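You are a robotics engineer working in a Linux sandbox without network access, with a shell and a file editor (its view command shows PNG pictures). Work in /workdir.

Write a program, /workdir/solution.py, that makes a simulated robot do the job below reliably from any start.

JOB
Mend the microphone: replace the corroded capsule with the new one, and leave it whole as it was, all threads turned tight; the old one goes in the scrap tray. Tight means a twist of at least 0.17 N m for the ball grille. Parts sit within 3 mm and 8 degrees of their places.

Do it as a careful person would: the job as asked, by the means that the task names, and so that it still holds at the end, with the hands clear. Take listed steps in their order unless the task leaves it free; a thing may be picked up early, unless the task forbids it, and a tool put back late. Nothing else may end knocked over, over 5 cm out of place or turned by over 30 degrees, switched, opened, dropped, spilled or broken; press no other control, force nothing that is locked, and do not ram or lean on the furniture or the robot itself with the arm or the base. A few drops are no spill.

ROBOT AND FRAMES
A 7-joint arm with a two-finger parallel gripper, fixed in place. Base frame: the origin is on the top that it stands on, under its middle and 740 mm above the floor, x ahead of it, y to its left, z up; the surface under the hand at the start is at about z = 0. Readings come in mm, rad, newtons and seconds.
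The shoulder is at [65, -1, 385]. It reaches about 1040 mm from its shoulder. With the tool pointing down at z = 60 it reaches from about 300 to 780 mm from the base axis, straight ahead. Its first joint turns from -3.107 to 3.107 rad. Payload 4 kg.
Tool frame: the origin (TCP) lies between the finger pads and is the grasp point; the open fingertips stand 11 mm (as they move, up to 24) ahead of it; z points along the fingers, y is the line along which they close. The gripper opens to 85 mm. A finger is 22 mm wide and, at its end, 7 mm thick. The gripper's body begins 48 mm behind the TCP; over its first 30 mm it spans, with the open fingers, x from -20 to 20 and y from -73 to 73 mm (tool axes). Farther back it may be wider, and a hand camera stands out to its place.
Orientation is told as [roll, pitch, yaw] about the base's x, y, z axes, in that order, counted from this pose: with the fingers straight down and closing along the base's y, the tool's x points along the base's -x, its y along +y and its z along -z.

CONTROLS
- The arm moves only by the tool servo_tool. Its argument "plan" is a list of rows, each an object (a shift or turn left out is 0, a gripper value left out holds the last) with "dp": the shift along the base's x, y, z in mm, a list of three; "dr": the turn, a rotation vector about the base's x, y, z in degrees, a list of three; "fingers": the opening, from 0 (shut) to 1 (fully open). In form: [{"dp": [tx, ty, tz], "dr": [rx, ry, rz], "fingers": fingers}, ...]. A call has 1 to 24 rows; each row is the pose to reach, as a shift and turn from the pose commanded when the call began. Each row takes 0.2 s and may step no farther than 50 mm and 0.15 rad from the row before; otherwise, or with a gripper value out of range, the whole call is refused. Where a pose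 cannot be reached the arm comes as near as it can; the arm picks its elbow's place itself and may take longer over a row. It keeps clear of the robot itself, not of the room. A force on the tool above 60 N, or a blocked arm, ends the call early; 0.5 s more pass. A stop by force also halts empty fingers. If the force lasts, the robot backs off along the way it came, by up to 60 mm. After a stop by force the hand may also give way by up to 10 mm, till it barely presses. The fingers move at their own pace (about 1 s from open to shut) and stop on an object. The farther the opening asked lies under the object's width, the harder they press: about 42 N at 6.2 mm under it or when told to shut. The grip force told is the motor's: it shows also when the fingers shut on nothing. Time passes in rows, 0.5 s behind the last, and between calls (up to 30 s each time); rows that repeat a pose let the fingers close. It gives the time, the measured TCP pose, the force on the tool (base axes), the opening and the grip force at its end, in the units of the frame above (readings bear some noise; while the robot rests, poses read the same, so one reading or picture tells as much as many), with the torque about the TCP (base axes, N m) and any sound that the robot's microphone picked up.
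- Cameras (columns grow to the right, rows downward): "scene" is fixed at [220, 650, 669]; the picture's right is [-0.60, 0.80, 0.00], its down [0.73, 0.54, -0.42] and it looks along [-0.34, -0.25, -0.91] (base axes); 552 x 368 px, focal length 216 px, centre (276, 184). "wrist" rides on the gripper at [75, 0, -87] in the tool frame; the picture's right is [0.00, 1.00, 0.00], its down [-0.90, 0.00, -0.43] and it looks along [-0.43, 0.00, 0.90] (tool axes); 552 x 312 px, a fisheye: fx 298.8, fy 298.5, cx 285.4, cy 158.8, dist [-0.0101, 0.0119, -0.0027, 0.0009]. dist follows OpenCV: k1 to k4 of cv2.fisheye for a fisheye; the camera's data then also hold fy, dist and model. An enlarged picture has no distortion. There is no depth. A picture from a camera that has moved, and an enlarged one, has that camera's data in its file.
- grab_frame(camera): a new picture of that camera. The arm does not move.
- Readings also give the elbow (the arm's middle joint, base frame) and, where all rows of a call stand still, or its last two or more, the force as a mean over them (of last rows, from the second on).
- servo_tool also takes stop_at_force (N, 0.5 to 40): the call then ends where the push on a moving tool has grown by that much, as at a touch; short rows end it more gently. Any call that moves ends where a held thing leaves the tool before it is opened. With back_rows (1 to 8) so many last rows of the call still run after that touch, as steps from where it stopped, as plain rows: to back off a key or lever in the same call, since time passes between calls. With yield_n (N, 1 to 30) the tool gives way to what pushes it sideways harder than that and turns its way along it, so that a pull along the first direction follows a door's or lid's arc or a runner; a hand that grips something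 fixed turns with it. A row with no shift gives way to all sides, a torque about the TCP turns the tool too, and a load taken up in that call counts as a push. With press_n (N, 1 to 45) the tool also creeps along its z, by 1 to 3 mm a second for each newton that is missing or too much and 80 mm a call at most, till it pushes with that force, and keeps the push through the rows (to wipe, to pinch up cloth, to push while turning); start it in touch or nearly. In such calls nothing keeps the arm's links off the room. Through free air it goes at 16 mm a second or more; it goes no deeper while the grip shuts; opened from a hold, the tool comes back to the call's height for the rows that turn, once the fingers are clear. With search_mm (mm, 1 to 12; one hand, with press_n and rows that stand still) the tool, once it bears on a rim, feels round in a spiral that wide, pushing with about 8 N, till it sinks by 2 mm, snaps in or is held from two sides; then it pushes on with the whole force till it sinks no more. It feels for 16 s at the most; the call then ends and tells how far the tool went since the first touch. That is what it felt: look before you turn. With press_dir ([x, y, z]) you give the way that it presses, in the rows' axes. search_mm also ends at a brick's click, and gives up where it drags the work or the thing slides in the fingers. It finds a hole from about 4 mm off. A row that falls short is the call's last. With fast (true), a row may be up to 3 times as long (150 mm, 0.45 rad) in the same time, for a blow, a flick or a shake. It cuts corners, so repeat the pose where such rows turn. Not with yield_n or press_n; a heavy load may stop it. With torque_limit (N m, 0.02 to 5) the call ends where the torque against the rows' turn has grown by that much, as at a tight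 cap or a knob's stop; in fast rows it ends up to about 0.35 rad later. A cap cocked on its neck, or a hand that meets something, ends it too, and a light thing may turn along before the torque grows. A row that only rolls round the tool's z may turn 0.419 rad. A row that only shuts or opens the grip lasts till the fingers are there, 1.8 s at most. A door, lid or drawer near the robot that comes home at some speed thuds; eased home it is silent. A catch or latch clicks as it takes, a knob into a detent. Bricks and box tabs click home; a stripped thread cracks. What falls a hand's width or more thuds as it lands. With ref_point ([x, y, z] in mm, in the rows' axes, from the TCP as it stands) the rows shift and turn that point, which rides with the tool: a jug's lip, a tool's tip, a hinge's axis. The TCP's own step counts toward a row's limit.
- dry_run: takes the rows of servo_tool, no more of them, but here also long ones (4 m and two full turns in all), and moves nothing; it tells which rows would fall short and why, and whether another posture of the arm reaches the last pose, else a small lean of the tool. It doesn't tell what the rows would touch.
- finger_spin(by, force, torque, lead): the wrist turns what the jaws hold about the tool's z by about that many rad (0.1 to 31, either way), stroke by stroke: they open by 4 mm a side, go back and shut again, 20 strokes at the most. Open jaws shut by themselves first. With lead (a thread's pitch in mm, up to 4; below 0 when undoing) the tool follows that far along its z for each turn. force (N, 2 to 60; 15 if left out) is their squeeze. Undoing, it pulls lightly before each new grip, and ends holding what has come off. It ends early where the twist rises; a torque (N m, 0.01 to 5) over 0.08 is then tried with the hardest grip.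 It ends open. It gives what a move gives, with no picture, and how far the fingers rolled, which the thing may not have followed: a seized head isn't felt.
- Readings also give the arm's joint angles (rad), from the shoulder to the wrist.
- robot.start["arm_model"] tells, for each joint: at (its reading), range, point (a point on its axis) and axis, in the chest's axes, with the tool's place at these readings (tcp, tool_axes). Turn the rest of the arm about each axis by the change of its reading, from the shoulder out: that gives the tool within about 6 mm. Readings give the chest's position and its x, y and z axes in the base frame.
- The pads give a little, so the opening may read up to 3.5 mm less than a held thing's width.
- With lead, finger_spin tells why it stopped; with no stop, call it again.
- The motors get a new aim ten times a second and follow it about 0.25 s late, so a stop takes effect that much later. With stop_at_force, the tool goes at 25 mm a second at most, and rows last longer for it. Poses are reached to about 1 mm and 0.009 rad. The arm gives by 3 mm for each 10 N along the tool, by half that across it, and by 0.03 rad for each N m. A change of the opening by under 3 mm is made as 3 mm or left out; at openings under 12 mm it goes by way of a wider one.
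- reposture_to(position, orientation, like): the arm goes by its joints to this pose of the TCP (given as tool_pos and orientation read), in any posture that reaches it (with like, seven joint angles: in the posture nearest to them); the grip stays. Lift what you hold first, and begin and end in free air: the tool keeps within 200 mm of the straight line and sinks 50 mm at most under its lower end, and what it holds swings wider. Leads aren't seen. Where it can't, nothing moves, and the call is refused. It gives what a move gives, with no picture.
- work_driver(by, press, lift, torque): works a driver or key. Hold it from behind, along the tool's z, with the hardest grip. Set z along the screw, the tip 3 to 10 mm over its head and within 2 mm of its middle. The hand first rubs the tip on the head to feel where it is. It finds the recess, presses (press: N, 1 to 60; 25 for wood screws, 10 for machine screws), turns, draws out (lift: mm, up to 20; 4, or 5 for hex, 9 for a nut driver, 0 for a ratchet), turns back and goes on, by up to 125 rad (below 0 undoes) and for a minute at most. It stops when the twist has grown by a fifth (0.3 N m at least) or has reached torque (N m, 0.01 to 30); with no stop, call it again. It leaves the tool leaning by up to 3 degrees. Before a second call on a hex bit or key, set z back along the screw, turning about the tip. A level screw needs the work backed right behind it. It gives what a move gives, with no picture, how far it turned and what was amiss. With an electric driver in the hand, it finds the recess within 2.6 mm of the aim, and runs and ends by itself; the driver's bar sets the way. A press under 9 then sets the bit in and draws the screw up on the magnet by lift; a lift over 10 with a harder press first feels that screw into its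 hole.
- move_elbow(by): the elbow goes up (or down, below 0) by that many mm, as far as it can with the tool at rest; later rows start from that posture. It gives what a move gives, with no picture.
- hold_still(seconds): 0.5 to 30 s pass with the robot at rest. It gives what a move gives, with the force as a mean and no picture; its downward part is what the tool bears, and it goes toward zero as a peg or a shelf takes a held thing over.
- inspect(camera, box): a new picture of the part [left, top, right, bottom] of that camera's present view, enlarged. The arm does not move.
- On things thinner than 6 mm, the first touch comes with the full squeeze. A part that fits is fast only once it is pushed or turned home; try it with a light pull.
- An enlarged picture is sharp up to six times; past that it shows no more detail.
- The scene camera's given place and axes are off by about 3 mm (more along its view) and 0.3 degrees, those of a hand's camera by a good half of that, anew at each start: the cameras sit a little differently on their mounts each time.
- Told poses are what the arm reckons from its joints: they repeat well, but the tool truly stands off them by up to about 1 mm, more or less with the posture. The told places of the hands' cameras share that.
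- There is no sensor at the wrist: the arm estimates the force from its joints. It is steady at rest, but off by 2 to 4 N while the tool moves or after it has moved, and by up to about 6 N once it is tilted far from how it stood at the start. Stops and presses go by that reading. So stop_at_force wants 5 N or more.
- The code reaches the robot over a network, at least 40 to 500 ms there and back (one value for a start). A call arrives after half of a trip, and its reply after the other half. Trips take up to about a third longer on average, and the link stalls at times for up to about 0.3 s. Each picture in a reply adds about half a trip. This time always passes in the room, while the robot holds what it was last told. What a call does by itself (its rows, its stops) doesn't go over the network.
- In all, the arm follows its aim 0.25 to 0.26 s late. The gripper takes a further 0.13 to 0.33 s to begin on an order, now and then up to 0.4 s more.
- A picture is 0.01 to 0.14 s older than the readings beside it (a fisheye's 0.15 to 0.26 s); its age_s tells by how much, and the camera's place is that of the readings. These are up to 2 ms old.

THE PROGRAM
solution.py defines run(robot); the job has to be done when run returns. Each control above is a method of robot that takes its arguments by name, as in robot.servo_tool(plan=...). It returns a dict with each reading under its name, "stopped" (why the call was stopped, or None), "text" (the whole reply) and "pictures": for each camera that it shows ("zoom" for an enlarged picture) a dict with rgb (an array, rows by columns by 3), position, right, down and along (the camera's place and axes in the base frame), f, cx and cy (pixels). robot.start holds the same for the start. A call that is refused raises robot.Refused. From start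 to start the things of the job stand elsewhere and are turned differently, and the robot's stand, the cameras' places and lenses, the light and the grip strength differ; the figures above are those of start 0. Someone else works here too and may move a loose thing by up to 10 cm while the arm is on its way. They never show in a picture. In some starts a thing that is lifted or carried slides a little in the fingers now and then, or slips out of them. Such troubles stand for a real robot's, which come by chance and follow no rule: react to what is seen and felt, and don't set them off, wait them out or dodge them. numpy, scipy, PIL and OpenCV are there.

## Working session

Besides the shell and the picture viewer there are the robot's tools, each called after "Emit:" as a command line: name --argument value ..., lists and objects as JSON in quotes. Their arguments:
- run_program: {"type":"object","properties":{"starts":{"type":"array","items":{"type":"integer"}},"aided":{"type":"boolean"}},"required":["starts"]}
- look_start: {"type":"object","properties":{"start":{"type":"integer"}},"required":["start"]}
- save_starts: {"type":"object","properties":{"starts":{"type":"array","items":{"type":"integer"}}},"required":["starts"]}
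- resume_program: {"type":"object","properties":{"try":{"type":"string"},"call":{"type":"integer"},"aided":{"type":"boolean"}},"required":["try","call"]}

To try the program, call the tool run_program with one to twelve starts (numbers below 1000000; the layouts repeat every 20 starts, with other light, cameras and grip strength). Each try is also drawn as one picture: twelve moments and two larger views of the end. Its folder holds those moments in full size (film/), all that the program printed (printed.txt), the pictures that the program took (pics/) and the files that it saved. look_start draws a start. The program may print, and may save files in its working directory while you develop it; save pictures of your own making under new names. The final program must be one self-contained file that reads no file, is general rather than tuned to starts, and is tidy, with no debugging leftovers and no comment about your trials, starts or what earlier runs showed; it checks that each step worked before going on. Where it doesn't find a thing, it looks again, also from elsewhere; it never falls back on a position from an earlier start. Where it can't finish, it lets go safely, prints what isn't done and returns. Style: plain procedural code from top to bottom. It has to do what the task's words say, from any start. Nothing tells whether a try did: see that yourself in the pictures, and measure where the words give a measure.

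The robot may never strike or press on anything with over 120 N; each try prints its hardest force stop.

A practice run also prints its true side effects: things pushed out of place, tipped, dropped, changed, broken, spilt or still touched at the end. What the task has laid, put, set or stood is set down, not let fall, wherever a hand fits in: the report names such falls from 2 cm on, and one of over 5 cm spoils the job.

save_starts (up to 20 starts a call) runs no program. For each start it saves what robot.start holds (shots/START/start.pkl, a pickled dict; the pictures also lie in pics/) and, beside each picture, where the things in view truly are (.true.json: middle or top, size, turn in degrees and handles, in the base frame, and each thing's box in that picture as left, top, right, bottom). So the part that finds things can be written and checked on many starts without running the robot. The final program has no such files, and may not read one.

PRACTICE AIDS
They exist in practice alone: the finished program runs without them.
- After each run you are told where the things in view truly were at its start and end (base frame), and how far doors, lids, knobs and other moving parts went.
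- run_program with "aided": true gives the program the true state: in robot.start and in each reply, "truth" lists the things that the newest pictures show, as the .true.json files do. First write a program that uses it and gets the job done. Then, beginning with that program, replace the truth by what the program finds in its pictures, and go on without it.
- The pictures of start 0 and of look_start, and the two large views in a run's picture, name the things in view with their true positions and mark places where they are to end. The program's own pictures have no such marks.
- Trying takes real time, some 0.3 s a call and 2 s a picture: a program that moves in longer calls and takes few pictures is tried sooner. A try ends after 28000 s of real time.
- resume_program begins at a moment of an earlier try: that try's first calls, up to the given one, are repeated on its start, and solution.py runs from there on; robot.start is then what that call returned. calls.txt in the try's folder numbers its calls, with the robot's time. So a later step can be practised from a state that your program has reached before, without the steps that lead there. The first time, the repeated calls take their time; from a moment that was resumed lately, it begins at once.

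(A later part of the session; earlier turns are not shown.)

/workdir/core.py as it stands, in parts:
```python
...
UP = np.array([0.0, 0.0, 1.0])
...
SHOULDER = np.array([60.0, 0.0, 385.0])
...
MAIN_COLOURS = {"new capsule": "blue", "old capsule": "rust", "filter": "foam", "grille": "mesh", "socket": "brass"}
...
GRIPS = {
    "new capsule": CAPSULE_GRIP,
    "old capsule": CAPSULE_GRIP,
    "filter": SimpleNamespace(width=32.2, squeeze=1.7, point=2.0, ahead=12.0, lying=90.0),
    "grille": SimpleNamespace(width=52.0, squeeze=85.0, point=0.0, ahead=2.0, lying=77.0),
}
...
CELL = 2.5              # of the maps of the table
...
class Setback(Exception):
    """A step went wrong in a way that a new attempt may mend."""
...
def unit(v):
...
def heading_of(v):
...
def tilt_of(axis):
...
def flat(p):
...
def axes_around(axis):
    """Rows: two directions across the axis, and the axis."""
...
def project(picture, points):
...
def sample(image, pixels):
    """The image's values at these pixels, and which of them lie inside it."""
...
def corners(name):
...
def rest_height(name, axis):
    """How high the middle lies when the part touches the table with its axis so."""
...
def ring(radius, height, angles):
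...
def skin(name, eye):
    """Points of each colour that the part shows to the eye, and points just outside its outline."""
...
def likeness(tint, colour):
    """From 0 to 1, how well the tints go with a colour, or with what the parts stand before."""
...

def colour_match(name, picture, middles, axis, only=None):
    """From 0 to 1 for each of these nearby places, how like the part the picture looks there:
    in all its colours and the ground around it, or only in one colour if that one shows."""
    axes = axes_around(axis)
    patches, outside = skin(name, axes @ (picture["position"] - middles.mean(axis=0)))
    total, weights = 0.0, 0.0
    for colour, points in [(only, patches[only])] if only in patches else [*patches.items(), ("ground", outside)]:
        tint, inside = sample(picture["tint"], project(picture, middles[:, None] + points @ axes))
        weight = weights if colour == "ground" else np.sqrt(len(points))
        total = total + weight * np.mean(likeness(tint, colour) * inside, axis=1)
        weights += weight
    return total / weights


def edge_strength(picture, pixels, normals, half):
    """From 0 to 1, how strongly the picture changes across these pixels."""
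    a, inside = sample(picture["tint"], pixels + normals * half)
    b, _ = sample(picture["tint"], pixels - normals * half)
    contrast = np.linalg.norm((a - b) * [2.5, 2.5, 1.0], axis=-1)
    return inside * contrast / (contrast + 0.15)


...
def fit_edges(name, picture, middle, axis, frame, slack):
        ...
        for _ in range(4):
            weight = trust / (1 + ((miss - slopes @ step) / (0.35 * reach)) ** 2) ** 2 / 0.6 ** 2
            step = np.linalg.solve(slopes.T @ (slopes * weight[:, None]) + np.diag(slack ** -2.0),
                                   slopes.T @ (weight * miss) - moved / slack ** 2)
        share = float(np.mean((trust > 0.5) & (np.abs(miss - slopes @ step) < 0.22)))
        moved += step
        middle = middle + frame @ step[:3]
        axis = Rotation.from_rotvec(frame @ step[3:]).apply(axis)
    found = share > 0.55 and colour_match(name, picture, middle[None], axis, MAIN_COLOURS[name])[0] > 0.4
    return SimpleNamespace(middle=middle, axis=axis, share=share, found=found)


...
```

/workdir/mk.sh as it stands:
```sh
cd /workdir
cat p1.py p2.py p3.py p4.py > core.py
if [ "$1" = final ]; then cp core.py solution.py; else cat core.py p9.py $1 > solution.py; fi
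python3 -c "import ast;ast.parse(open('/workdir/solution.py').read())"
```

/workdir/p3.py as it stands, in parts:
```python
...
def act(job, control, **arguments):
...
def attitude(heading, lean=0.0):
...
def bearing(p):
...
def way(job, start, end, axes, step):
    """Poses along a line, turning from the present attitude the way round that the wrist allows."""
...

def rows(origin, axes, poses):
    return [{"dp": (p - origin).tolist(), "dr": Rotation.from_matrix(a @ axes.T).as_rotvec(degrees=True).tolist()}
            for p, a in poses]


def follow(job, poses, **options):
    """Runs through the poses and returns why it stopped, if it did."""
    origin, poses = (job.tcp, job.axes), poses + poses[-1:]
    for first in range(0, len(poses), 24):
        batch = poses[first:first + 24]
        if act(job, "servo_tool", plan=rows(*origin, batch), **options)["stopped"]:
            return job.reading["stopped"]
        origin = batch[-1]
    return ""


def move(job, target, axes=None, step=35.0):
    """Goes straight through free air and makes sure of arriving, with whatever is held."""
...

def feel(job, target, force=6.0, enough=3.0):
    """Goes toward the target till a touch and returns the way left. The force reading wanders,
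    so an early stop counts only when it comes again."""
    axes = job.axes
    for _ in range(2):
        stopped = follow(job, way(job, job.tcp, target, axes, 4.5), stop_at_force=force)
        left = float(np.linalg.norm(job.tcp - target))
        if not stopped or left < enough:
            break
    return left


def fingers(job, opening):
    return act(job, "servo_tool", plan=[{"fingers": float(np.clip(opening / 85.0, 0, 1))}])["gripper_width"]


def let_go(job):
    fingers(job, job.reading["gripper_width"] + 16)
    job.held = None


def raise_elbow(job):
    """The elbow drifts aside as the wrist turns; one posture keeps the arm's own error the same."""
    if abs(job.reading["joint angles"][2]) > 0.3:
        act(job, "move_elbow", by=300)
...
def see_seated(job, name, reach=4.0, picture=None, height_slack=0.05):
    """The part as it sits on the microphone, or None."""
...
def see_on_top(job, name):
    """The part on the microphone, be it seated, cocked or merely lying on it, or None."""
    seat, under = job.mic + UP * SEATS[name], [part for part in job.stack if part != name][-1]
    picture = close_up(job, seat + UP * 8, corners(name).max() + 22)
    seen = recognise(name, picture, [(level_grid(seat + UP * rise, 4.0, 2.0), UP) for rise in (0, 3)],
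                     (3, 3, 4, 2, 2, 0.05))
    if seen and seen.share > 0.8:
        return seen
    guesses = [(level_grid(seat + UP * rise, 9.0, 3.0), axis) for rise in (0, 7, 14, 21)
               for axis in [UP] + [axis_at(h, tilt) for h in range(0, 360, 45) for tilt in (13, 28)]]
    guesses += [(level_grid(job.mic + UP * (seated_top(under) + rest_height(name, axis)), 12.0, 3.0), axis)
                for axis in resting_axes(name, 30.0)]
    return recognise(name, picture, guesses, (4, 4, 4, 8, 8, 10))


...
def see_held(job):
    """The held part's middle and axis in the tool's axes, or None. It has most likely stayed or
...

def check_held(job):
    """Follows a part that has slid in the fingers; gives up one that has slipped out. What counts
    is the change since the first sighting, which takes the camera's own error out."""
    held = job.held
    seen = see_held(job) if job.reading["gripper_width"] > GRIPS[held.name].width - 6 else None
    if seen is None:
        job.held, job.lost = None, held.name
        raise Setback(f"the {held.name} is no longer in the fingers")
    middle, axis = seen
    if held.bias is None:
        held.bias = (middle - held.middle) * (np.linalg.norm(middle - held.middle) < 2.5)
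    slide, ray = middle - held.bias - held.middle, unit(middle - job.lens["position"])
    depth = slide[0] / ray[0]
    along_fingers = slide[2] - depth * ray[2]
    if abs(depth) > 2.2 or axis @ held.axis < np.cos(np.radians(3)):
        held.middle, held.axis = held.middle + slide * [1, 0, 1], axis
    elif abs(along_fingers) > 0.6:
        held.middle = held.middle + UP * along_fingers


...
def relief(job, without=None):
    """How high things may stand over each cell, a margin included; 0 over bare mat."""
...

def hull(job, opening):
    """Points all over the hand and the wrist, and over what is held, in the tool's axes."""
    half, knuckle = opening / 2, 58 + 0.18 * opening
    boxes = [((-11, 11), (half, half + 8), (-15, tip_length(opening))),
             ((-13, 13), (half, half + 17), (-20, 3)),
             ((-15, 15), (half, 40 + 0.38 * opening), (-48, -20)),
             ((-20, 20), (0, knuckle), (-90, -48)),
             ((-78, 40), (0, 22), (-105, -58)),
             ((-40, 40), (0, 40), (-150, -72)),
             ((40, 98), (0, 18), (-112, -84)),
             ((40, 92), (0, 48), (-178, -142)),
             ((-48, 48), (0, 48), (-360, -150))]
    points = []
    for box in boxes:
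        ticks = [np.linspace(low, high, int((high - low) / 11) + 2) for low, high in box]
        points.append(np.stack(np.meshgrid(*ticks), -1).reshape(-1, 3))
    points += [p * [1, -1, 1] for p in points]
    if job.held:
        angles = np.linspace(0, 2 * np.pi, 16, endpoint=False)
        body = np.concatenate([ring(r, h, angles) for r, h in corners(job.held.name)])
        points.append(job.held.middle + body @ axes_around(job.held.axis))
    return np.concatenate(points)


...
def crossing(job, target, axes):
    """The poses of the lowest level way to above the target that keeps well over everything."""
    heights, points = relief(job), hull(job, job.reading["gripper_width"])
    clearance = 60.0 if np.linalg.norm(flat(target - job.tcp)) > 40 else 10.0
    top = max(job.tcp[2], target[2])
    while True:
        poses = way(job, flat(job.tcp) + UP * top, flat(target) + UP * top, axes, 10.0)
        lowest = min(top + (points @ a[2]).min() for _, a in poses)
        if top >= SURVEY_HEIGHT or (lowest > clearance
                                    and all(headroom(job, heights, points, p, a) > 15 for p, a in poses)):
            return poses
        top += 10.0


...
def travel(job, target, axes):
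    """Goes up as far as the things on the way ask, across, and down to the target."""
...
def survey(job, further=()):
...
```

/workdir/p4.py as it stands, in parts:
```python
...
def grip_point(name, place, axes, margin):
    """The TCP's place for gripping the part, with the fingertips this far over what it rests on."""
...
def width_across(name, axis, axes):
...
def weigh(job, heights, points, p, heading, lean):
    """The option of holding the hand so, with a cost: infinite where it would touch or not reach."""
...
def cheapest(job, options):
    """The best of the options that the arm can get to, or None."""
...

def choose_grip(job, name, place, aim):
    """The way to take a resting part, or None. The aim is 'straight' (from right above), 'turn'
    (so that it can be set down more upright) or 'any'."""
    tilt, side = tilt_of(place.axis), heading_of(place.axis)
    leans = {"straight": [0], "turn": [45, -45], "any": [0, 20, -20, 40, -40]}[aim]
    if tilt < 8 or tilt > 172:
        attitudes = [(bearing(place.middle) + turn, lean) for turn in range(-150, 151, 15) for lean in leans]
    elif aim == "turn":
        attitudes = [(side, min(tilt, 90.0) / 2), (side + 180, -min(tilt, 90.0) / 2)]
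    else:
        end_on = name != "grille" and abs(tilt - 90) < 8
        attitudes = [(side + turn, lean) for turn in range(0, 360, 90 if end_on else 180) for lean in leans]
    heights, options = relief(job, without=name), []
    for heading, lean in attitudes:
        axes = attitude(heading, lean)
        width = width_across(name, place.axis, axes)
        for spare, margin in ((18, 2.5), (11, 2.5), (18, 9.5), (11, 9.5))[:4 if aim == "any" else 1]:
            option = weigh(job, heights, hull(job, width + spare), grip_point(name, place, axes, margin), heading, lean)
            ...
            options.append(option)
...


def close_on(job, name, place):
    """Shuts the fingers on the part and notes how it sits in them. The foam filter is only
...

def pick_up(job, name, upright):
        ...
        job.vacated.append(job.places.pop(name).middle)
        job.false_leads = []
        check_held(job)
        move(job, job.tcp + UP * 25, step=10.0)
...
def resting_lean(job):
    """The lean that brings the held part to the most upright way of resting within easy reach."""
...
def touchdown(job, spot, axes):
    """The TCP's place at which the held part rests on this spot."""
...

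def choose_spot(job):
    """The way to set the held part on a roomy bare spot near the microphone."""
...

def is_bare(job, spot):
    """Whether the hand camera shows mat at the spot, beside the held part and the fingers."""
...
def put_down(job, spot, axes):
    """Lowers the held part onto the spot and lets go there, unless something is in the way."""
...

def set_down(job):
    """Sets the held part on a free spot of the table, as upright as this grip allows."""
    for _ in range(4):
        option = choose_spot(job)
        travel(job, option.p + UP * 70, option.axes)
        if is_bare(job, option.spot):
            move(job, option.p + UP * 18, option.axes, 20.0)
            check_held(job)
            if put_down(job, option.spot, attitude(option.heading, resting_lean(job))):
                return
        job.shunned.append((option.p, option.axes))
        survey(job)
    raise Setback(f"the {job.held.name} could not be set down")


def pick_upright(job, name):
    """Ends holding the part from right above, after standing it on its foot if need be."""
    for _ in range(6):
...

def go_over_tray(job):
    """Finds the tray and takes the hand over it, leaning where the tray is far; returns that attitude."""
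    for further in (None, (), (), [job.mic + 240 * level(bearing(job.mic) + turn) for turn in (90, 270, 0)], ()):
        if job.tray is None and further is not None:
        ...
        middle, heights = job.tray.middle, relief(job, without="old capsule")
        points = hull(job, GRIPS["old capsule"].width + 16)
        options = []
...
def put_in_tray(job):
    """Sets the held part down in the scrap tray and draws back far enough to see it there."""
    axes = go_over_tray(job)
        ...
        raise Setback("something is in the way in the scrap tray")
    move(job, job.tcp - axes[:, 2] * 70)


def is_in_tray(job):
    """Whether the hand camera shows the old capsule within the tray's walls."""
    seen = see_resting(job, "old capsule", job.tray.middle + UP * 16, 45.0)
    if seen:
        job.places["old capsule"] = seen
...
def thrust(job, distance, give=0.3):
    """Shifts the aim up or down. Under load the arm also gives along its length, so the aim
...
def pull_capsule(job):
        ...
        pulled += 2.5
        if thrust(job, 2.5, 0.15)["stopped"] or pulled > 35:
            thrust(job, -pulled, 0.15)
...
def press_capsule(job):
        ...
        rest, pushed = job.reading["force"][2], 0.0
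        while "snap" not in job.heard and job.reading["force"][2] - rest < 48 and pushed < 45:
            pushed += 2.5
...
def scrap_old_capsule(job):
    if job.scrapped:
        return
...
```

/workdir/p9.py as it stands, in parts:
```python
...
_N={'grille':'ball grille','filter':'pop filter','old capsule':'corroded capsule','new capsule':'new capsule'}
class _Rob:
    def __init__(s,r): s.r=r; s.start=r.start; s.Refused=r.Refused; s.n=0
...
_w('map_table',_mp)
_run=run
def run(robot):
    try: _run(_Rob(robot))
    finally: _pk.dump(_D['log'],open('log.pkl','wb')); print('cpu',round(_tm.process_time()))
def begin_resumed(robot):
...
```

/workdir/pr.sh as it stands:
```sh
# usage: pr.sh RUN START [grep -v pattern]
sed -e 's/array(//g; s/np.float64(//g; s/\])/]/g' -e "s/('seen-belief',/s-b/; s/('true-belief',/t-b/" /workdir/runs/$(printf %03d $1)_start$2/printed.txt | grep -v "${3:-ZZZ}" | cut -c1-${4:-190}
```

View /tmp/v.png

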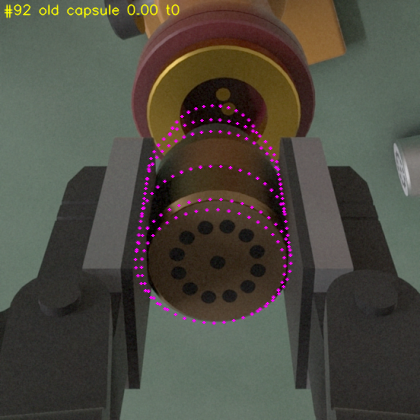

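```bash
cd /workdir && python3 - <<'EOF'
import re
def sub(path, old, new):
    s=open(path).read()
    assert s.count(old)==1, (path, old[:60], s.count(old))
    open(path,'w').write(s.replace(old,new))
def between(path, a, b, new):
    s=open(path).read(); i=s.index(a); j=s.index(b,i)
    open(path,'w').write(s[:i]+new+s[j:])

between('p2.py','def colour_match(','def edge_strength(','''def colour_match(name, picture, middles, axis, alone=False):
    """From 0 to 1 for each of these nearby places, how like the part the picture looks there: in
    all its colours and the ground around it, or alone in the most telling colour that shows."""
    axes = axes_around(axis)
    patches, outside = skin(name, axes @ (picture["position"] - middles.mean(axis=0)))
    areas = [*patches.items(), ("ground", outside)]
    if alone:
        areas = [max(patches.items(), key=lambda patch: (patch[0] == MAIN_COLOURS[name], len(patch[1])))]
    total, weights = 0.0, 0.0
    for colour, points in areas:
        tint, inside = sample(picture["tint"], project(picture, middles[:, None] + points @ axes))
        weight = weights if colour == "ground" else np.sqrt(len(points))
        total = total + weight * np.mean(likeness(tint, colour) * inside, axis=1)
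        weights += weight
    return total / weights


''')
sub('p2.py','colour_match(name, picture, middle[None], axis, MAIN_COLOURS[name])[0] > 0.4','colour_match(name, picture, middle[None], axis, alone=True)[0] > 0.35')

between('p3.py','def rows(','def follow(','''def rows(origin, axes, poses):
    """The poses as a plan's rows. A turn that grows past half a circle keeps its sense."""
    plan, last = [], np.zeros(3)
    for p, a in poses:
        turn = Rotation.from_matrix(a @ axes.T).as_rotvec(degrees=True)
        last = min(turn, turn - 360 * unit(turn + 1e-9), key=lambda t: np.linalg.norm(t - last))
        plan.append({"dp": (p - origin).tolist(), "dr": last.tolist()})
    return plan


''')
between('p3.py','def feel(','def let_go(','''def feel(job, target, force=6.0, enough=3.0):
    """Goes toward the target till a touch and returns the way left. The force reading wanders,
    so an early stop counts only when it comes again."""
    axes, touches = job.axes, 0
    for _ in range(5):
        stopped = follow(job, way(job, job.tcp, target, axes, 4.5), stop_at_force=force)
        left = float(np.linalg.norm(job.tcp - target))
        if job.held and "left the tool" in stopped:
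            check_held(job)
        else:
            touches += 1
        if not stopped or left < enough or touches == 2:
            break
    return left


def fingers(job, opening):
    for _ in range(3):
        if not act(job, "servo_tool", plan=[{"fingers": float(np.clip(opening / 85.0, 0, 1))}])["stopped"]:
            break
    return job.reading["gripper_width"]


''')
sub('p3.py','''    if seen and seen.share > 0.8:
        return seen
''','''    if seen and seen.share > 0.8:
        return seen
    uncovered = see_seated(job, under, picture=picture)
    if uncovered and uncovered.share > 0.88:
        return None
''')
between('p3.py','def check_held(','    middle, axis = seen\n','''def check_held(job, by_sight=False):
    """Follows a part that has slid in the fingers; gives up one that has slipped out. A rigid part
    also shows in the opening. What counts is the change since the first sighting, which takes
    the camera's own error out."""
    held = job.held
    apart = job.reading["gripper_width"] > GRIPS[held.name].width - 6
    seen = see_held(job) if apart else None
    if seen is None and apart and held.name != "filter" and not by_sight:
        return
    if seen is None:
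        job.held, job.lost = None, held.name
        raise Setback(f"the {held.name} is no longer in the fingers")
''')
sub('p3.py','''def hull(job, opening):
    """Points all over the hand and the wrist, and over what is held, in the tool's axes."""''','''def hull(opening, held=None):
    """Points all over the hand and the wrist, and over what is held, in the tool's axes."""''')
sub('p3.py','''    if job.held:
        angles = np.linspace(0, 2 * np.pi, 16, endpoint=False)
        body = np.concatenate([ring(r, h, angles) for r, h in corners(job.held.name)])
        points.append(job.held.middle + body @ axes_around(job.held.axis))''','''    if held:
        angles = np.linspace(0, 2 * np.pi, 16, endpoint=False)
        body = np.concatenate([ring(r, h, angles) for r, h in corners(held.name)])
        points.append(held.middle + body @ axes_around(held.axis))''')
sub('p3.py','hull(job, job.reading["gripper_width"])','hull(job.reading["gripper_width"], job.held)')

between('p4.py','def choose_grip(','def close_on(','''def turning_attitudes(axis):
    """The headings and leans from which a part that is not upright can be turned toward upright."""
    half = min(tilt_of(axis), 90.0) / 2
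    return [(heading_of(axis), half), (heading_of(axis) + 180, -half)]


def choose_grip(job, name, place, aim):
    """The way to take a resting part, or None. The aim is 'straight' (from right above), 'turn'
    (so that it can be set down more upright) or 'any'."""
    tilt = tilt_of(place.axis)
    leans = {"straight": [0], "turn": [45, -45], "any": [0, 20, -20, 40, -40]}[aim]
    if tilt < 8 or tilt > 172:
        attitudes = [(bearing(place.middle) + turn, lean) for turn in range(-150, 151, 15) for lean in leans]
    elif aim == "turn":
        attitudes = turning_attitudes(place.axis)
    else:
        step = 90 if name != "grille" and abs(tilt - 90) < 8 else 180
        attitudes = [(heading_of(place.axis) + turn, lean) for turn in range(0, 360, step) for lean in leans]
    heights, options = relief(job, without=name), []
    for heading, lean in attitudes:
        axes = attitude(heading, lean)
        width = width_across(name, place.axis, axes)
        for spare, margin in ((18, 2.5), (11, 2.5), (18, 9.5), (11, 9.5))[:4 if aim == "any" else 1]:
            option = weigh(job, heights, hull(width + spare), grip_point(name, place, axes, margin), heading, lean)
            option.cost += abs(lean) / 20 + (lean > 0) + (width != GRIPS[name].width) + (18 - spare + margin) / 3
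            option.opening, option.margin = width + spare, margin
            options.append(option)
    return cheapest(job, options)


''')
between('p4.py','def choose_spot(','def is_bare(','''def turning_cost(job, heights, points, spot, axis):
    """What it will cost to take the held part up again for turning, if it is laid down so or a little off."""
    name = job.held.name
    place = SimpleNamespace(middle=spot + UP * rest_height(name, axis), axis=axis)
    return min(max(weigh(job, heights, points, grip_point(name, place, attitude(heading + off, lean), 2.5) - UP * 6,
                         heading + off, lean).cost for off in (-7, 7)) + (lean > 0)
               for heading, lean in turning_attitudes(axis))


def choose_spot(job):
    """The way to set the held part on a roomy bare spot near the microphone."""
    heights, lean = relief(job), resting_lean(job)
    room = ndimage.distance_transform_edt(heights == 0) * CELL
    spots, room = job.cells[::6, ::6].reshape(-1, 3), room[::6, ::6].ravel()
    reach = np.linalg.norm(spots - flat(SHOULDER), axis=1)
    costs = (np.linalg.norm(spots - job.mic, axis=1) + 0.3 * np.linalg.norm(spots - flat(job.tcp), axis=1)
             + 4 * np.maximum(0, 85 - room) + 2.5 * np.maximum(0, abs(reach - 560) - 50)) / 25
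    costs[(room < 45) | (reach < 400) | (reach > 690)] = np.inf
    points, options, least = hull(job.reading["gripper_width"] + 18, job.held), [], np.inf
    for index in np.argsort(costs)[:min(400, np.isfinite(costs).sum())]:
        if costs[index] > least + 1.5:
            break
        spot = spots[index]
        for heading in bearing(spot) + np.arange(-135, 136, 15):
            option = weigh(job, heights, points, touchdown(job, spot, attitude(heading, lean)), heading, lean)
            option.cost, option.spot = option.cost + costs[index], spot
            axis = option.axes @ job.held.axis
            if np.isfinite(option.cost) and 30 < tilt_of(axis) < 150:
                option.cost += turning_cost(job, heights, points, spot, axis)
            options.append(option)
            least = min(least, option.cost)
    best = cheapest(job, options)
    if best is None:
        raise Setback(f"no room is seen on the table for the {job.held.name}")
    return best


''')
between('p4.py','def set_down(','def pick_upright(','''def set_down(job):
    """Sets the held part on a free spot of the table, as upright as this grip allows. Each way
    that was tried counts against choosing it again, so the same regrasp does not go on for ever."""
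    for _ in range(4):
        option = choose_spot(job)
        job.shunned.append((option.p, option.axes))
        travel(job, option.p + UP * 70, option.axes)
        if is_bare(job, option.spot):
            move(job, option.p + UP * 18, option.axes, 20.0)
            check_held(job)
            if put_down(job, option.spot, attitude(option.heading, resting_lean(job))):
                return
        survey(job)
    raise Setback(f"the {job.held.name} could not be set down")


''')
sub('p4.py','''        job.false_leads = []
        check_held(job)''','''        job.false_leads = []
        check_held(job, by_sight=True)''')
sub('p4.py','hull(job, GRIPS["old capsule"].width + 16)','hull(GRIPS["old capsule"].width + 16, job.held)')
sub('p4.py','''    """Sets the held part down in the scrap tray and draws back far enough to see it there."""''','''    """Sets the held part down on the scrap tray's floor."""''')
sub('p4.py','''    move(job, job.tcp - axes[:, 2] * 70)
''','')
sub('p4.py','''    """Whether the hand camera shows the old capsule within the tray's walls."""
''','''    """Whether the hand camera shows the old capsule within the tray's walls."""
    go_over_tray(job)
''')
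sub('p4.py','''    else:
        go_over_tray(job)
    job.scrapped''','''    job.scrapped''')
sub('p4.py','''if thrust(job, 2.5, 0.15)["stopped"] or pulled > 35:''','''if thrust(job, 2.5, 0.15)["stopped"] or rest - job.reading["force"][2] > 54 or pulled > 55:''')
sub('p4.py','< 48 and pushed < 45:','< 50 and pushed < 60:')

s=open('p9.py').read()
s=s.replace("class _Rob:","""import builtins as _b
_F=open('dev.txt','w'); _OUT=[]
def print(*a):
    _b.print(*a,file=_F,flush=True)
    if a and isinstance(a[0],str) and a[0][:1] not in ' #': _OUT.append(' '.join(map(str,a))[:100])
class _Rob:""",1)
s=s.replace("print('cpu',round(_tm.process_time()))","print('cpu',round(_tm.process_time())); _b.print(' | '.join(_OUT))")
s=s.replace("    try: _run(_Rob(robot))\n","    try: _main(_Rob(robot))\n").replace("_run=run\n","_main=run\n")
open('p9.py','w').write(s)
EOF
sed -i 's#/printed.txt#/dev.txt#' pr.sh; sh mk.sh; grep -n "hull(" core.py
```

```text
777:def hull(opening, held=None):
810:    heights, points = relief(job), hull(job.reading["gripper_width"], job.held)
973:            option = weigh(job, heights, hull(width + spare), grip_point(name, place, axes, margin), heading, lean)
1064:    points, options, least = hull(job.reading["gripper_width"] + 18, job.held), [], np.inf
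1148:        points = hull(GRIPS["old capsule"].width + 16, job.held)
```

```bash
cd /workdir && python3 - <<'EOF'
s=open('p4.py').read()
s=s.replace("option.cost += turning_cost(job, heights, points, spot, axis)","option.cost += min(turning_cost(job, heights, points, spot, axis), 25.0)")
open('p4.py','w').write(s)
EOF
cat > drop.py <<'EOF'

_follow=follow
_H=dict(rng=None,left={'grille':1,'filter':2,'old capsule':1,'new capsule':2})
def follow(job, poses, **options):
    if _H['rng'] is None: _H['rng']=np.random.default_rng(int(job.robot.start['pictures']['wrist']['rgb'].sum())+int(_tm.time()))
    rng=_H['rng']; h=job.held
    if h and not options and _H['left'][h.name]>0 and np.linalg.norm(poses[-1][0]-job.tcp)>8:
        k=int(rng.integers(len(poses)))+1
        near=np.linalg.norm(flat(poses[k-1][0])-job.mic)<60
        if rng.random()<(0.2 if near else 0.07):
            _H['left'][h.name]-=1
            _follow(job,poses[:k]); w=job.reading['gripper_width']
            print('HARNESS drops',h.name,(job.tcp-job.mic).round())
            fingers(job,w+14); fingers(job,w-1 if h.name=='filter' else 0)
            return 'the held thing left the tool'
    return _follow(job,poses,**options)
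EOF
sh mk.sh drop.py
```

```text
(no output)
```

Emit:
run_program --starts '[20,21,22,26,27,29]' --aided true

```text
start 20: the program did not end by itself; ended at 12392 s after 3891 calls; force stops 0; side effects: none; picture: runs/032_start20/film.png
truly, at the start (base frame, mm): new capsule middle [223.0, 393.0, 12.0], turned -44.0 degrees; ball grille middle [100.0, 570.0, 145.0], turned -90.0 degrees; scrap tray top [191.0, 823.0, 4.0], turned -87.0 degrees
truly, at the end (base frame, mm): pop filter middle [100.0, 570.0, 143.0], turned -57.0 degrees; ball grille middle [228.0, 512.0, 26.0], turned 142.0 degrees; corroded capsule middle [187.0, 795.0, 16.0], turned -9.0 degrees; scrap tray top [191.0, 823.0, 4.0], turned -87.0 degrees; scrap tray middle [191.0, 823.0, 11.0], turned -87.0 degrees; leaflet middle [428.0, 701.0, 133.0], turned -94.0 degrees

start 21: the program ran to its end; ended at 833 s after 376 calls; force stops 0; side effects: none; picture: runs/032_start21/film.png
truly, at the start (base frame, mm): new capsule middle [698.0, 198.0, 12.0], turned 115.0 degrees; ball grille middle [580.0, 0.0, 145.0], turned 0.0 degrees; scrap tray top [487.0, 170.0, 4.0], turned -155.0 degrees; scrap tray middle [487.0, 170.0, 11.0], turned -155.0 degrees
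truly, at the end (base frame, mm): ball grille middle [580.0, 0.0, 145.0], turned -119.0 degrees; corroded capsule middle [474.0, 169.0, 16.0], turned 111.0 degrees; scrap tray top [481.0, 167.0, 4.0], turned -155.0 degrees; scrap tray middle [481.0, 167.0, 11.0], turned -155.0 degrees; leaflet middle [598.0, 353.0, 133.0], turned -1.0 degrees
HARNESS drops old capsule [-95. 171. 145.] | Setback: the old capsule is no longer in the fingers. | HARNESS drops filter [ 54. 114.  34.] | HARNESS drops grille [   9. -126.   37.] | The grille holds a twist of 0.48 N m. | The microphone is mended. | cpu 88

start 22: the program did not end by itself; ended at 12336 s after 4315 calls; force stops 0; side effects: none; picture: runs/032_start22/film.png
truly, at the start (base frame, mm): new capsule middle [478.0, 108.0, 12.0], turned -50.0 degrees; ball grille middle [509.0, 226.0, 145.0], turned -135.0 degrees; scrap tray top [661.0, 243.0, 4.0], turned -54.0 degrees; leaflet middle [732.0, 11.0, 133.0], turned -145.0 degrees
truly, at the end (base frame, mm): pop filter middle [510.0, 227.0, 143.0], turned -57.0 degrees; ball grille middle [843.0, 598.0, 27.0], turned -125.0 degrees; corroded capsule middle [687.0, 246.0, 16.0], turned -57.0 degrees; scrap tray top [664.0, 245.0, 4.0], turned -53.0 degrees

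start 26: the program ran to its end; ended at 921 s after 462 calls; force stops 0; side effects: none; picture: runs/032_start26/film.png
truly, at the start (base frame, mm): new capsule middle [56.0, 493.0, 12.0], turned 16.0 degrees; ball grille middle [200.0, 570.0, 145.0], turned -90.0 degrees; scrap tray top [306.0, 437.0, 4.0], turned 150.0 degrees
truly, at the end (base frame, mm): ball grille middle [200.0, 570.0, 145.0], turned 30.0 degrees; corroded capsule middle [300.0, 427.0, 16.0], turned -30.0 degrees; scrap tray top [306.0, 437.0, 4.0], turned 150.0 degrees; scrap tray middle [306.0, 437.0, 11.0], turned 150.0 degrees; leaflet middle [568.0, 504.0, 133.0], turned -87.0 degrees
HARNESS drops old capsule [ -1.  -0. 194.] | Setback: the old capsule is no longer in the fingers. | Setback: the old capsule is no longer in the fingers. | HARNESS drops new capsule [-149.  -77.   47.] | Setback: the new capsule is no longer in the fingers. | HARNESS drops new capsule [-168.  -81.   61.] | Setback: the new capsule is no longer in the fingers. | HARNESS drops filter [  0.   1. 188.] | The grille holds a twist of 0.53 N m. | The microphone is mended. | cpu 104

start 27: the program did not end by itself; ended at 12707 s after 4920 calls; force stops 0; side effects: mic capsule old was dropped, not set down; picture: runs/032_start27/film.png
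truly, at the start (base frame, mm): new capsule middle [126.0, 548.0, 12.0], turned 10.0 degrees; ball grille middle [200.0, 570.0, 145.0], turned -90.0 degrees; scrap tray top [253.0, 424.0, 4.0], turned 43.0 degrees
truly, at the end (base frame, mm): pop filter middle [30.0, 610.0, 12.0], turned -73.0 degrees; new capsule middle [126.0, 548.0, 12.0], turned 10.0 degrees; ball grille middle [284.0, 553.0, 26.0], turned -98.0 degrees; corroded capsule middle [220.0, 345.0, 12.0], turned 2.0 degrees; scrap tray top [266.0, 414.0, 4.0], turned 31.0 degrees; scrap tray middle [266.0, 414.0, 11.0], turned 31.0 degrees; leaflet middle [537.0, 502.0, 133.0], turned -87.0 degrees

start 29: the program ran to its end; ended at 2610 s after 1469 calls; force stops 0; side effects: none; picture: runs/032_start29/film.png
truly, at the start (base frame, mm): new capsule middle [191.0, 659.0, 12.0], turned -7.0 degrees; ball grille middle [100.0, 570.0, 145.0], turned -90.0 degrees; scrap tray top [126.0, 826.0, 4.0], turned -122.0 degrees
truly, at the end (base frame, mm): pop filter middle [208.0, 540.0, 12.0], turned -82.0 degrees; new capsule middle [191.0, 659.0, 12.0], turned -7.0 degrees; ball grille middle [123.0, 848.0, 30.0], turned -53.0 degrees; corroded capsule middle [-56.0, 551.0, 19.0], turned 39.0 degrees; scrap tray top [124.0, 831.0, 4.0], turned -120.0 degrees
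HARNESS drops grille [-99.  -4. 208.] | Setback: the grille is no longer in the fingers. | HARNESS drops filter [ 33.  -5. 197.] | Setback: the filter is no longer in the fingers. | Setback: the hand cannot get into the scrap tray. | HARNESS drops old capsule [-126.   -8.   47.] | Setback: the hand cannot get into the scrap tray. | Setback: the hand cannot get into the scrap tray. | Setback: the hand cannot get into the scrap tray. | Setback: the hand cannot get into the scrap tray. | Setback: the hand cannot get into the scrap tray. | Setback: the hand cannot get into the scrap tray. | Setback: the hand cannot get into the scrap tray. | Setback: the hand cannot get into the scrap tray. | Setback: the hand cannot get into the scrap tray. | Setback: the hand cannot get into the scrap tray. | Setback: the hand cannot get into the scrap tray. | Setback: the hand cannot get into the scrap tray. | Setback: the hand cannot get into the scrap tray. | Setback: the hand cannot get into the scrap tray. | Setback: the hand cannot get into the scrap tray. | Setback: the hand cannot get into the scrap tray. | Setback: the hand cannot get into the scrap tray. | Setback: the hand cannot get into the scrap tray. | Setback: the hand cannot get into the scrap tray. | Setback: the hand cannot get into the scrap tray. | Setback: the hand cannot get into the scrap tray. | Setback: the hand cannot get into the scrap tray. | Setback: the hand cannot get into the scrap tray. | Setback: the hand cannot get into the scrap tray. | Setback: the hand cannot get into the scrap tray. | Setback: the hand cannot get into the scrap tray. | Setback: the hand cannot get into the scrap tray. | Setback: the hand cannot get into the scrap tray. | Setback: the hand cannot get into the scrap tray. | Setback: the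 hand cannot get into the scrap tray. | Setback: the hand cannot get into the scrap tray. | Setback: the hand cannot get into the scrap tray. | Setback: the hand cannot get into the scrap tray. | Setback: the hand cannot get into the scrap tray. | Setback: the hand cannot get into the scrap tray. | Setback: the hand cannot get into the scrap tray. | Setback: the hand cannot get into the scrap tray. | Not done: put the old capsule in the scrap tray; fit the new capsule; put the pop filter back; screw | cpu 149
```

```bash
cd /workdir; ls -la runs/032_start*/dev.txt; for s in 20 22 27; do echo "=========== $s"; grep -n "HARNESS\|Setback\|Stopped" runs/032_start$s/dev.txt | cut -c1-110 | head -14; cat runs/032_start$s/printed.txt | tail -3 | cut -c1-300; done
```

```text
-rw-r--r-- 1 agent agent 56425 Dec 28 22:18 runs/032_start20/dev.txt
-rw-r--r-- 1 agent agent 10578 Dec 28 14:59 runs/032_start21/dev.txt
-rw-r--r-- 1 agent agent 74556 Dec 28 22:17 runs/032_start22/dev.txt
-rw-r--r-- 1 agent agent 13560 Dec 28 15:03 runs/032_start26/dev.txt
-rw-r--r-- 1 agent agent 84871 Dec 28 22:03 runs/032_start27/dev.txt
-rw-r--r-- 1 agent agent 39115 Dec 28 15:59 runs/032_start29/dev.txt
=========== 20
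12:HARNESS drops grille [130.  -6. 144.]
14:Setback: the grille is no longer in the fingers.
32:HARNESS drops old capsule [ -0.   0. 174.]
33:Setback: the old capsule is no longer in the fingers.
120:Setback: the grille could not be taken.
167:Setback: the grille could not be taken.
214:Setback: the grille could not be taken.
261:Setback: the grille could not be taken.
326:Setback: the grille could not be taken.
394:Setback: the grille could not be taken.
465:Setback: the grille could not be taken.
526:Setback: the grille is nowhere to be seen.
573:Setback: the grille could not be taken.
621:Setback: the grille could not be taken.
=========== 22
18:HARNESS drops filter [ 34. -48. 198.]
21:Setback: the filter is no longer in the fingers.
33:HARNESS drops old capsule [  2.   0. 175.]
34:Setback: the old capsule is no longer in the fingers.
63:HARNESS drops new capsule [ -45. -103.  138.]
65:Setback: the new capsule is no longer in the fingers.
80:HARNESS drops new capsule [-82. -31.  83.]
81:Setback: the new capsule is no longer in the fingers.
139:Setback: the fingers missed the filter.
155:HARNESS drops filter [  1.  -1. 188.]
157:Setback: the filter is no longer in the fingers.
191:HARNESS drops grille [-45.  81. 264.]
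193:Setback: the grille is no longer in the fingers.
241:Setback: the grille could not be taken.
=========== 27
12:HARNESS drops grille [ 36.  -3. 208.]
14:Setback: the grille is no longer in the fingers.
34:HARNESS drops old capsule [ 21. -58. 194.]
36:Setback: the old capsule is no longer in the fingers.
74:Setback: the old capsule could not be taken.
113:Setback: the old capsule could not be taken.
155:Setback: the old capsule could not be taken.
205:Setback: the old capsule could not be taken.
224:Setback: the old capsule is nowhere to be seen.
262:Setback: the old capsule could not be taken.
301:Setback: the old capsule could not be taken.
341:Setback: the old capsule could not be taken.
392:Setback: the old capsule could not be taken.
411:Setback: the old capsule is nowhere to be seen.
```

```bash
cd /workdir && echo ==== 20; sh pr.sh 32 20 ZZZ 200 | sed -n '12,18p;78,100p'; echo ==== 27; sh pr.sh 32 27 ZZZ 200 | sed -n '34,56p'; echo ==== 22;  sh pr.sh 32 22 ZZZ 200 | sed -n '130,141p;191,204p'; echo ==== 29; sh pr.sh 32 29 ZZZ 200 | sed -n '12,20p'; nproc
```

```text
==== 20
HARNESS drops grille [130.  -6. 144.]
   #39 t186 servo_tool  | thud  [230.6, 565.8, 144.2] [-3.0, 1.0, 0.5] 65.6
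Setback: the grille is no longer in the fingers.
#40 t189 withdraw [] q [ 1.2  0.9 -0.1  1.3  0.1  0.9 -0.1]
#43 t194 take_stock [] q [ 1.2  0.7 -0.2  1.   0.1  1.4 -0.1]
   seated#46 filter [100.2 571.5 143. ] tilt 0.0 sh 1.00 | true ([100.0, 570.0, 143.0], 0)
   top#46 grille None | true ([228.0, 512.0, 26.0], 77)
   held#258 filter w 28.7 s-b [-1.3,  0.8,  0.8], 'turn -0.0') t-b [-2.7,  0.7,  0.4], 'tilt', 0, 0)
   held#263 filter w 32.5 s-b [-1.5,  1. , -2. ], 'turn 0.0') t-b [-2.3,  1.1, -3.2], 'tilt', 0, 3)
   sink over 2.9 [ 99.1 572.2 157.2] [-1.5, 1.8, 1.6]
   top#268 filter [100.1 572.3 143.5] tilt 0.3 sh 1.00 | true ([100.0, 570.0, 143.0], 0)
#268 t551 pick_up ['grille'] q [ 1.4  0.8 -0.2  1.3  0.2  1.  -0.1]
   grip grille turn None bearing 72
   grip grille any None bearing 72
#268 t551 survey [] q [ 1.4  0.8 -0.2  1.3  0.2  1.  -0.1]
   tray [191.1 822.4   0. ]
   cand grille [([125.0, 591.0, 27.0], 0, 0), ([75.0, 551.0, 27.0], 0, 0), ([120.0, 546.0, 26.0], -90, 77)]
   grip grille straight None bearing 84
   grip grille any None bearing 84
#278 t571 survey [] q [ 1.2  0.8 -0.8  1.1  0.5  1.4  2. ]
   tray [191.4 822.6   0. ]
   cand grille [([75.0, 551.0, 27.0], 0, 0), ([120.0, 541.0, 26.0], -90, 77), ([80.0, 596.0, 26.0], 90, 77)]
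   grip grille straight None bearing 88
   grip grille any None bearing 88
#286 t603 survey [] q [ 1.7  0.7  0.3  1.1 -0.2  1.4 -2.2]
   tray [191.2 822.2   0. ]
   cand grille [([80.0, 596.0, 26.0], 90, 77), ([120.0, 546.0, 26.0], -90, 77), ([325.0, 521.0, 26.0], -90, 77)]
   grip grille turn None bearing 88
   grip grille any None bearing 88
#294 t634 survey [] q [ 1.2  0.8 -0.8  1.1  0.5  1.4  2. ]
==== 27
HARNESS drops old capsule [ 21. -58. 194.]
   #109 t286 servo_tool  | thud  [219.3, 510.7, 193.4] [-0.3, -1.0, -0.1] 37.2
Setback: the old capsule is no longer in the fingers.
#110 t288 withdraw [] q [ 1.1  0.8 -0.2  1.5  0.2  0.9 -0.2]
#113 t292 take_stock [] q [ 1.1  0.6 -0.3  1.3  0.2  1.3 -0.1]
   seated#116 socket [198.6 569.4 124. ] tilt 0.0 sh 0.99 | true None
   top#116 old capsule None | true ([220.0, 345.0, 12.0], 90)
#116 t295 survey [] q [ 1.2  0.8 -0.2  1.2  0.2  1.2 -0.1]
   tray [251.1 422.4   0. ]
   cand old capsule [([203.0, 534.0, 18.0], 0, 0), ([178.0, 594.0, 18.0], 0, 0), ([178.0, 539.0, 18.0], 0, 0)]
#125 t312 pick_up ['old capsule'] q [ 1.   0.8 -0.8  1.   0.6  1.5  2. ]
   grip old capsule any None bearing 75
#125 t312 survey [] q [ 1.   0.8 -0.8  1.   0.6  1.5  2. ]
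   tray [251.6 423.3   0. ]
   cand old capsule [([203.0, 604.0, 18.0], 0, 0), ([178.0, 594.0, 18.0], 0, 0), ([178.0, 539.0, 18.0], 0, 0)]
   grip old capsule any None bearing 77
#133 t334 survey [] q [ 1.5  0.7  0.3  1.  -0.2  1.4 -2.2]
   tray [251.  422.5   0. ]
   cand old capsule [([178.0, 594.0, 18.0], 0, 0), ([178.0, 539.0, 18.0], 0, 0), ([223.0, 344.0, 12.0], -60, 90)]
   grip old capsule any None bearing 79
#141 t356 survey [] q [ 1.   0.8 -0.8  1.   0.6  1.5  2. ]
   tray [251.6 423.3   0. ]
   cand old capsule [([178.0, 539.0, 18.0], 0, 0), ([223.0, 344.0, 12.0], -60, 90), ([228.0, 529.0, 12.0], 180, 90)]
==== 22
   rest#355 filter [574.5 203.2  12. ] tilt 0.0 sh 1.00 | true ([574.0, 202.0, 12.0], 0)
   #360 t591 servo_tool stopped in row 1: the held thing left the tool; the commanded pose is now the measured one |   [576.6, 198.6, 27.7] [-2.4, 0.0, 0.7] 31.1
   held#362 filter w 31.1 s-b [-0.6,  0.9,  0.8], 'turn -0.0') t-b [-0.9,  0.6, -0.1], 'tilt', 0, 0)
#363 t593 set_down [] q [-0.1  1.1 -0.5  1.4  0.2  0.8  1.7]
   spot [580. 132.   0.] 74 -20 8.0
   held#369 filter w 31.1 s-b [-0.7,  1. ,  0.9], 'turn 0.0') t-b [-1. ,  1.3, -0.7], 'tilt', 0, 0)
#373 t604 pick_up ['filter'] q [-0.2  1.  -0.4  1.7 -0.   0.4  1.3]
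   grip filter straight (-16, 0, 50.2, 2.5, 1.1)) bearing 14
   rest#377 filter [580.3 131.   12. ] tilt 0.0 sh 1.00 | true ([580.0, 130.0, 12.0], 0)
Setback: the fingers missed the filter.
#384 t618 withdraw [] q [ 0.4  1.1  0.3  1.5 -0.5  0.6 -0.2]
#386 t622 take_stock [] q [ 0.5  0.6  0.5  1.3 -0.3  1.3 -0.3]
HARNESS drops grille [-45.  81. 264.]
   #502 t782 servo_tool  | thud, thud  [465.3, 307.5, 263.9] [-1.2, 0.6, 2.3] 64.1
Setback: the grille is no longer in the fingers.
#503 t783 withdraw [] q [ 0.6  0.6 -0.1  1.5  0.1  1.   0.7]
#505 t786 take_stock [] q [ 0.6  0.5 -0.1  1.4  0.1  1.2  0.7]
   seated#508 filter [510.8 226.7 143. ] tilt 0.0 sh 1.00 | true ([510.0, 227.0, 143.0], 0)
   top#508 grille None | true ([843.0, 598.0, 27.0], 145)
   top#509 filter [510.8 226.9 143.4] tilt 0.3 sh 1.00 | true ([510.0, 227.0, 143.0], 0)
#509 t790 survey [] q [ 0.5  0.6  0.1  1.5 -0.1  1.   0.1]
   tray [663.  245.1   0. ]
   cand grille [([540.0, 217.0, 27.0], 0, 0), ([480.0, 237.0, 27.0], 0, 0), ([525.0, -38.0, 27.0], 0, 0)]
#518 t806 pick_up ['grille'] q [ 0.9  0.6  0.7  1.4 -0.4  1.3 -2. ]
   grip grille straight None bearing 24
   grip grille any None bearing 24
==== 29
HARNESS drops grille [-99.  -4. 208.]
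   #36 t174 servo_tool  | thud, thud  [0.1, 566.3, 208.4] [1.2, 0.9, 0.9] 66.0
Setback: the grille is no longer in the fingers.
#37 t176 withdraw [] q [ 1.5  0.8 -0.4  1.3  0.3  1.1  0.5]
#40 t180 take_stock [] q [ 1.5  0.7 -0.4  1.1  0.3  1.4  0.5]
   seated#43 filter [ 98.8 570.5 143. ] tilt 0.0 sh 1.00 | true ([100.0, 570.0, 143.0], 0)
   top#43 grille None | true ([123.0, 848.0, 30.0], 90)
   top#44 filter [ 98.9 571.1 144.7] tilt 0.3 sh 1.00 | true ([100.0, 570.0, 143.0], 0)
#44 t184 survey [] q [ 1.4  0.8 -0.2  1.2  0.2  1.1 -0.1]
2
```

```bash
cd /workdir && sh pr.sh 32 20 ZZZ 200 | sed -n '19,31p'; ls runs/032_start20 | head; ls runs/032_start20/pics | grep png | head -70 | tr '\n' ' '; echo;  ls runs/032_start27/pics | grep png | head -45 | tr '\n' ' '; echo; ls runs/032_start29/pics | grep png | head -24 | tr '\n' ' '; echo; ls runs/032_start22/pics | grep png | sed -n 118,135p | tr '\n' ' '; sed -n 380,386p runs/032_start22/calls.txt; sh pr.sh 32 27 ZZZ 200 | sed -n '57,75p'
```

```text
   top#47 filter [100.3 571.9 143.8] tilt 0.4 sh 1.00 | true ([100.0, 570.0, 143.0], 0)
#47 t198 survey [] q [ 1.4  0.8 -0.2  1.2  0.2  1.2 -0.1]
   tray [191.2 822.5   0. ]
   cand grille [([230.0, 516.0, 26.0], 90, 77), ([125.0, 591.0, 27.0], 0, 0), ([75.0, 551.0, 27.0], 0, 0)]
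#56 t216 take_off [] q [ 1.2  0.8 -0.7  1.1  0.5  1.4  2. ]
   top#60 filter [100.2 571.9 143.6] tilt 0.4 sh 1.00 | true ([100.0, 570.0, 143.0], 0)
   held#68 filter w 32.5 s-b [-1.7,  0.9,  1.5], 'turn 0.0') t-b [-2.6,  1.1,  0.3], 'tilt', 0, 0)
#68 t250 set_down [] q [ 1.4  0.8 -0.2  1.3  0.2  1.  -0.1]
   spot [-25. 566.   0.] 99 0 6.7
   held#75 filter w 32.5 s-b [-1.5,  0.9,  1.2], 'turn 0.0') t-b [-2.2,  0.3, -0.1], 'tilt', 0, 1)
#79 t264 take_off [] q [ 1.6  1.  -0.2  1.4  0.3  0.8 -0.2]
   top#83 old capsule [100.1 571.9 131.1] tilt 0.6 sh 0.98 | true ([100.0, 570.0, 131.0], 0)
   #99 t293 servo_tool  | pop  [99.6, 574.8, 176.2] [0.1, 0.7, -0.3] 24.0
calls.txt
dev.txt
film
film.png
pics
printed.txt
solution.py
000_scene.png 000_wrist.png 005_zoom.png 007_wrist.png 010_wrist.png 012_wrist.png 015_wrist.png 017_zoom.png 020_zoom.png 022_zoom.png 025_zoom.png 031_zoom.png 043_zoom.png 058_zoom.png 059_zoom.png 063_wrist.png 065_wrist.png 067_wrist.png 070_wrist.png 075_zoom.png 084_zoom.png 089_wrist.png 092_zoom.png 1001_wrist.png 1003_wrist.png 1005_wrist.png 1007_wrist.png 100_zoom.png 1010_wrist.png 1012_wrist.png 1014_wrist.png 1016_wrist.png 1019_wrist.png 1021_wrist.png 1023_wrist.png 1025_wrist.png 1027_wrist.png 1029_wrist.png 1031_wrist.png 1033_wrist.png 1035_wrist.png 1037_wrist.png 1040_wrist.png 1042_wrist.png 1045_wrist.png 1047_wrist.png 1049_wrist.png 1051_wrist.png 1054_wrist.png 1056_wrist.png 1058_wrist.png 1060_wrist.png 1063_wrist.png 1065_wrist.png 1067_wrist.png 1069_wrist.png 1072_wrist.png 1074_wrist.png 1076_wrist.png 1078_wrist.png 1080_wrist.png 1082_wrist.png 1084_wrist.png 1086_wrist.png 1089_wrist.png 1091_wrist.png 1093_wrist.png 1095_wrist.png 1098_wrist.png 1100_wrist.png 
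000_scene.png 000_wrist.png 005_zoom.png 007_wrist.png 010_wrist.png 012_wrist.png 015_wrist.png 017_zoom.png 020_zoom.png 023_zoom.png 026_zoom.png 032_zoom.png 043_zoom.png 056_zoom.png 057_zoom.png 060_wrist.png 063_wrist.png 065_wrist.png 067_wrist.png 072_zoom.png 081_zoom.png 086_wrist.png 088_zoom.png 097_zoom.png 1000_wrist.png 1002_wrist.png 1007_zoom.png 1011_wrist.png 1013_wrist.png 1015_wrist.png 1017_wrist.png 1022_zoom.png 1026_wrist.png 1029_wrist.png 1031_wrist.png 1033_wrist.png 1035_wrist.png 1037_wrist.png 1039_wrist.png 1041_wrist.png 1043_wrist.png 1045_wrist.png 1047_wrist.png 1049_wrist.png 1055_wrist.png 
000_scene.png 000_wrist.png 005_zoom.png 007_wrist.png 010_wrist.png 012_wrist.png 015_wrist.png 017_zoom.png 020_zoom.png 022_zoom.png 025_zoom.png 031_zoom.png 042_zoom.png 055_zoom.png 056_zoom.png 059_wrist.png 062_wrist.png 064_wrist.png 066_wrist.png 071_zoom.png 078_zoom.png 084_zoom.png 090_zoom.png 091_zoom.png 
1212_wrist.png 1215_wrist.png 1217_wrist.png 1219_wrist.png 1221_wrist.png 1224_wrist.png 1226_wrist.png 1228_wrist.png 1231_wrist.png 1237_zoom.png 1241_wrist.png 1243_wrist.png 1245_wrist.png 1247_wrist.png 1249_wrist.png 1251_wrist.png 1253_wrist.png 1255_wrist.png 380 612.2 s servo_tool
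381 613.2 s servo_tool
382 615.6 s servo_tool
383 616.9 s servo_tool
384 618.0 s servo_tool
385 620.6 s servo_tool
386 622.0 s servo_tool
   grip old capsule any None bearing 78
#150 t378 survey [] q [ 1.5  0.7  0.3  1.1 -0.2  1.4 -2.2]
   tray [250.3 422.    0. ]
   cand old capsule [([228.0, 529.0, 12.0], 180, 90), ([223.0, 344.0, 12.0], -60, 90), ([223.0, 554.0, 12.0], 30, 90)]
   grip old capsule any None bearing 72
#158 t398 survey [] q [ 1.   0.8 -0.8  1.   0.6  1.5  2. ]
   tray [251.6 423.3   0. ]
   cand old capsule [([223.0, 344.0, 12.0], -60, 90), ([228.0, 609.0, 12.0], 180, 90), ([168.0, 564.0, 12.0], -30, 90)]
   grip old capsule any None bearing 65
#166 t421 survey [] q [ 1.5  0.7  0.3  1.  -0.2  1.4 -2.2]
   tray [251.3 422.3   0. ]
   cand old capsule [([228.0, 609.0, 12.0], 180, 90), ([168.0, 564.0, 12.0], -30, 90), ([473.0, 494.0, 12.0], 60, 90)]
   grip old capsule any None bearing 75
#174 t444 survey [] q [ 1.   0.8 -0.8  1.   0.6  1.5  2. ]
   tray [252.2 423.9   0. ]
   cand old capsule [([168.0, 564.0, 12.0], -30, 90), ([188.0, 629.0, 12.0], 0, 90), ([473.0, 494.0, 12.0], 60, 90)]
   grip old capsule any None bearing 79
Setback: the old capsule could not be taken.
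#182 t464 withdraw [] q [ 1.5  0.7  0.3  1.  -0.2  1.4 -2.2]
```

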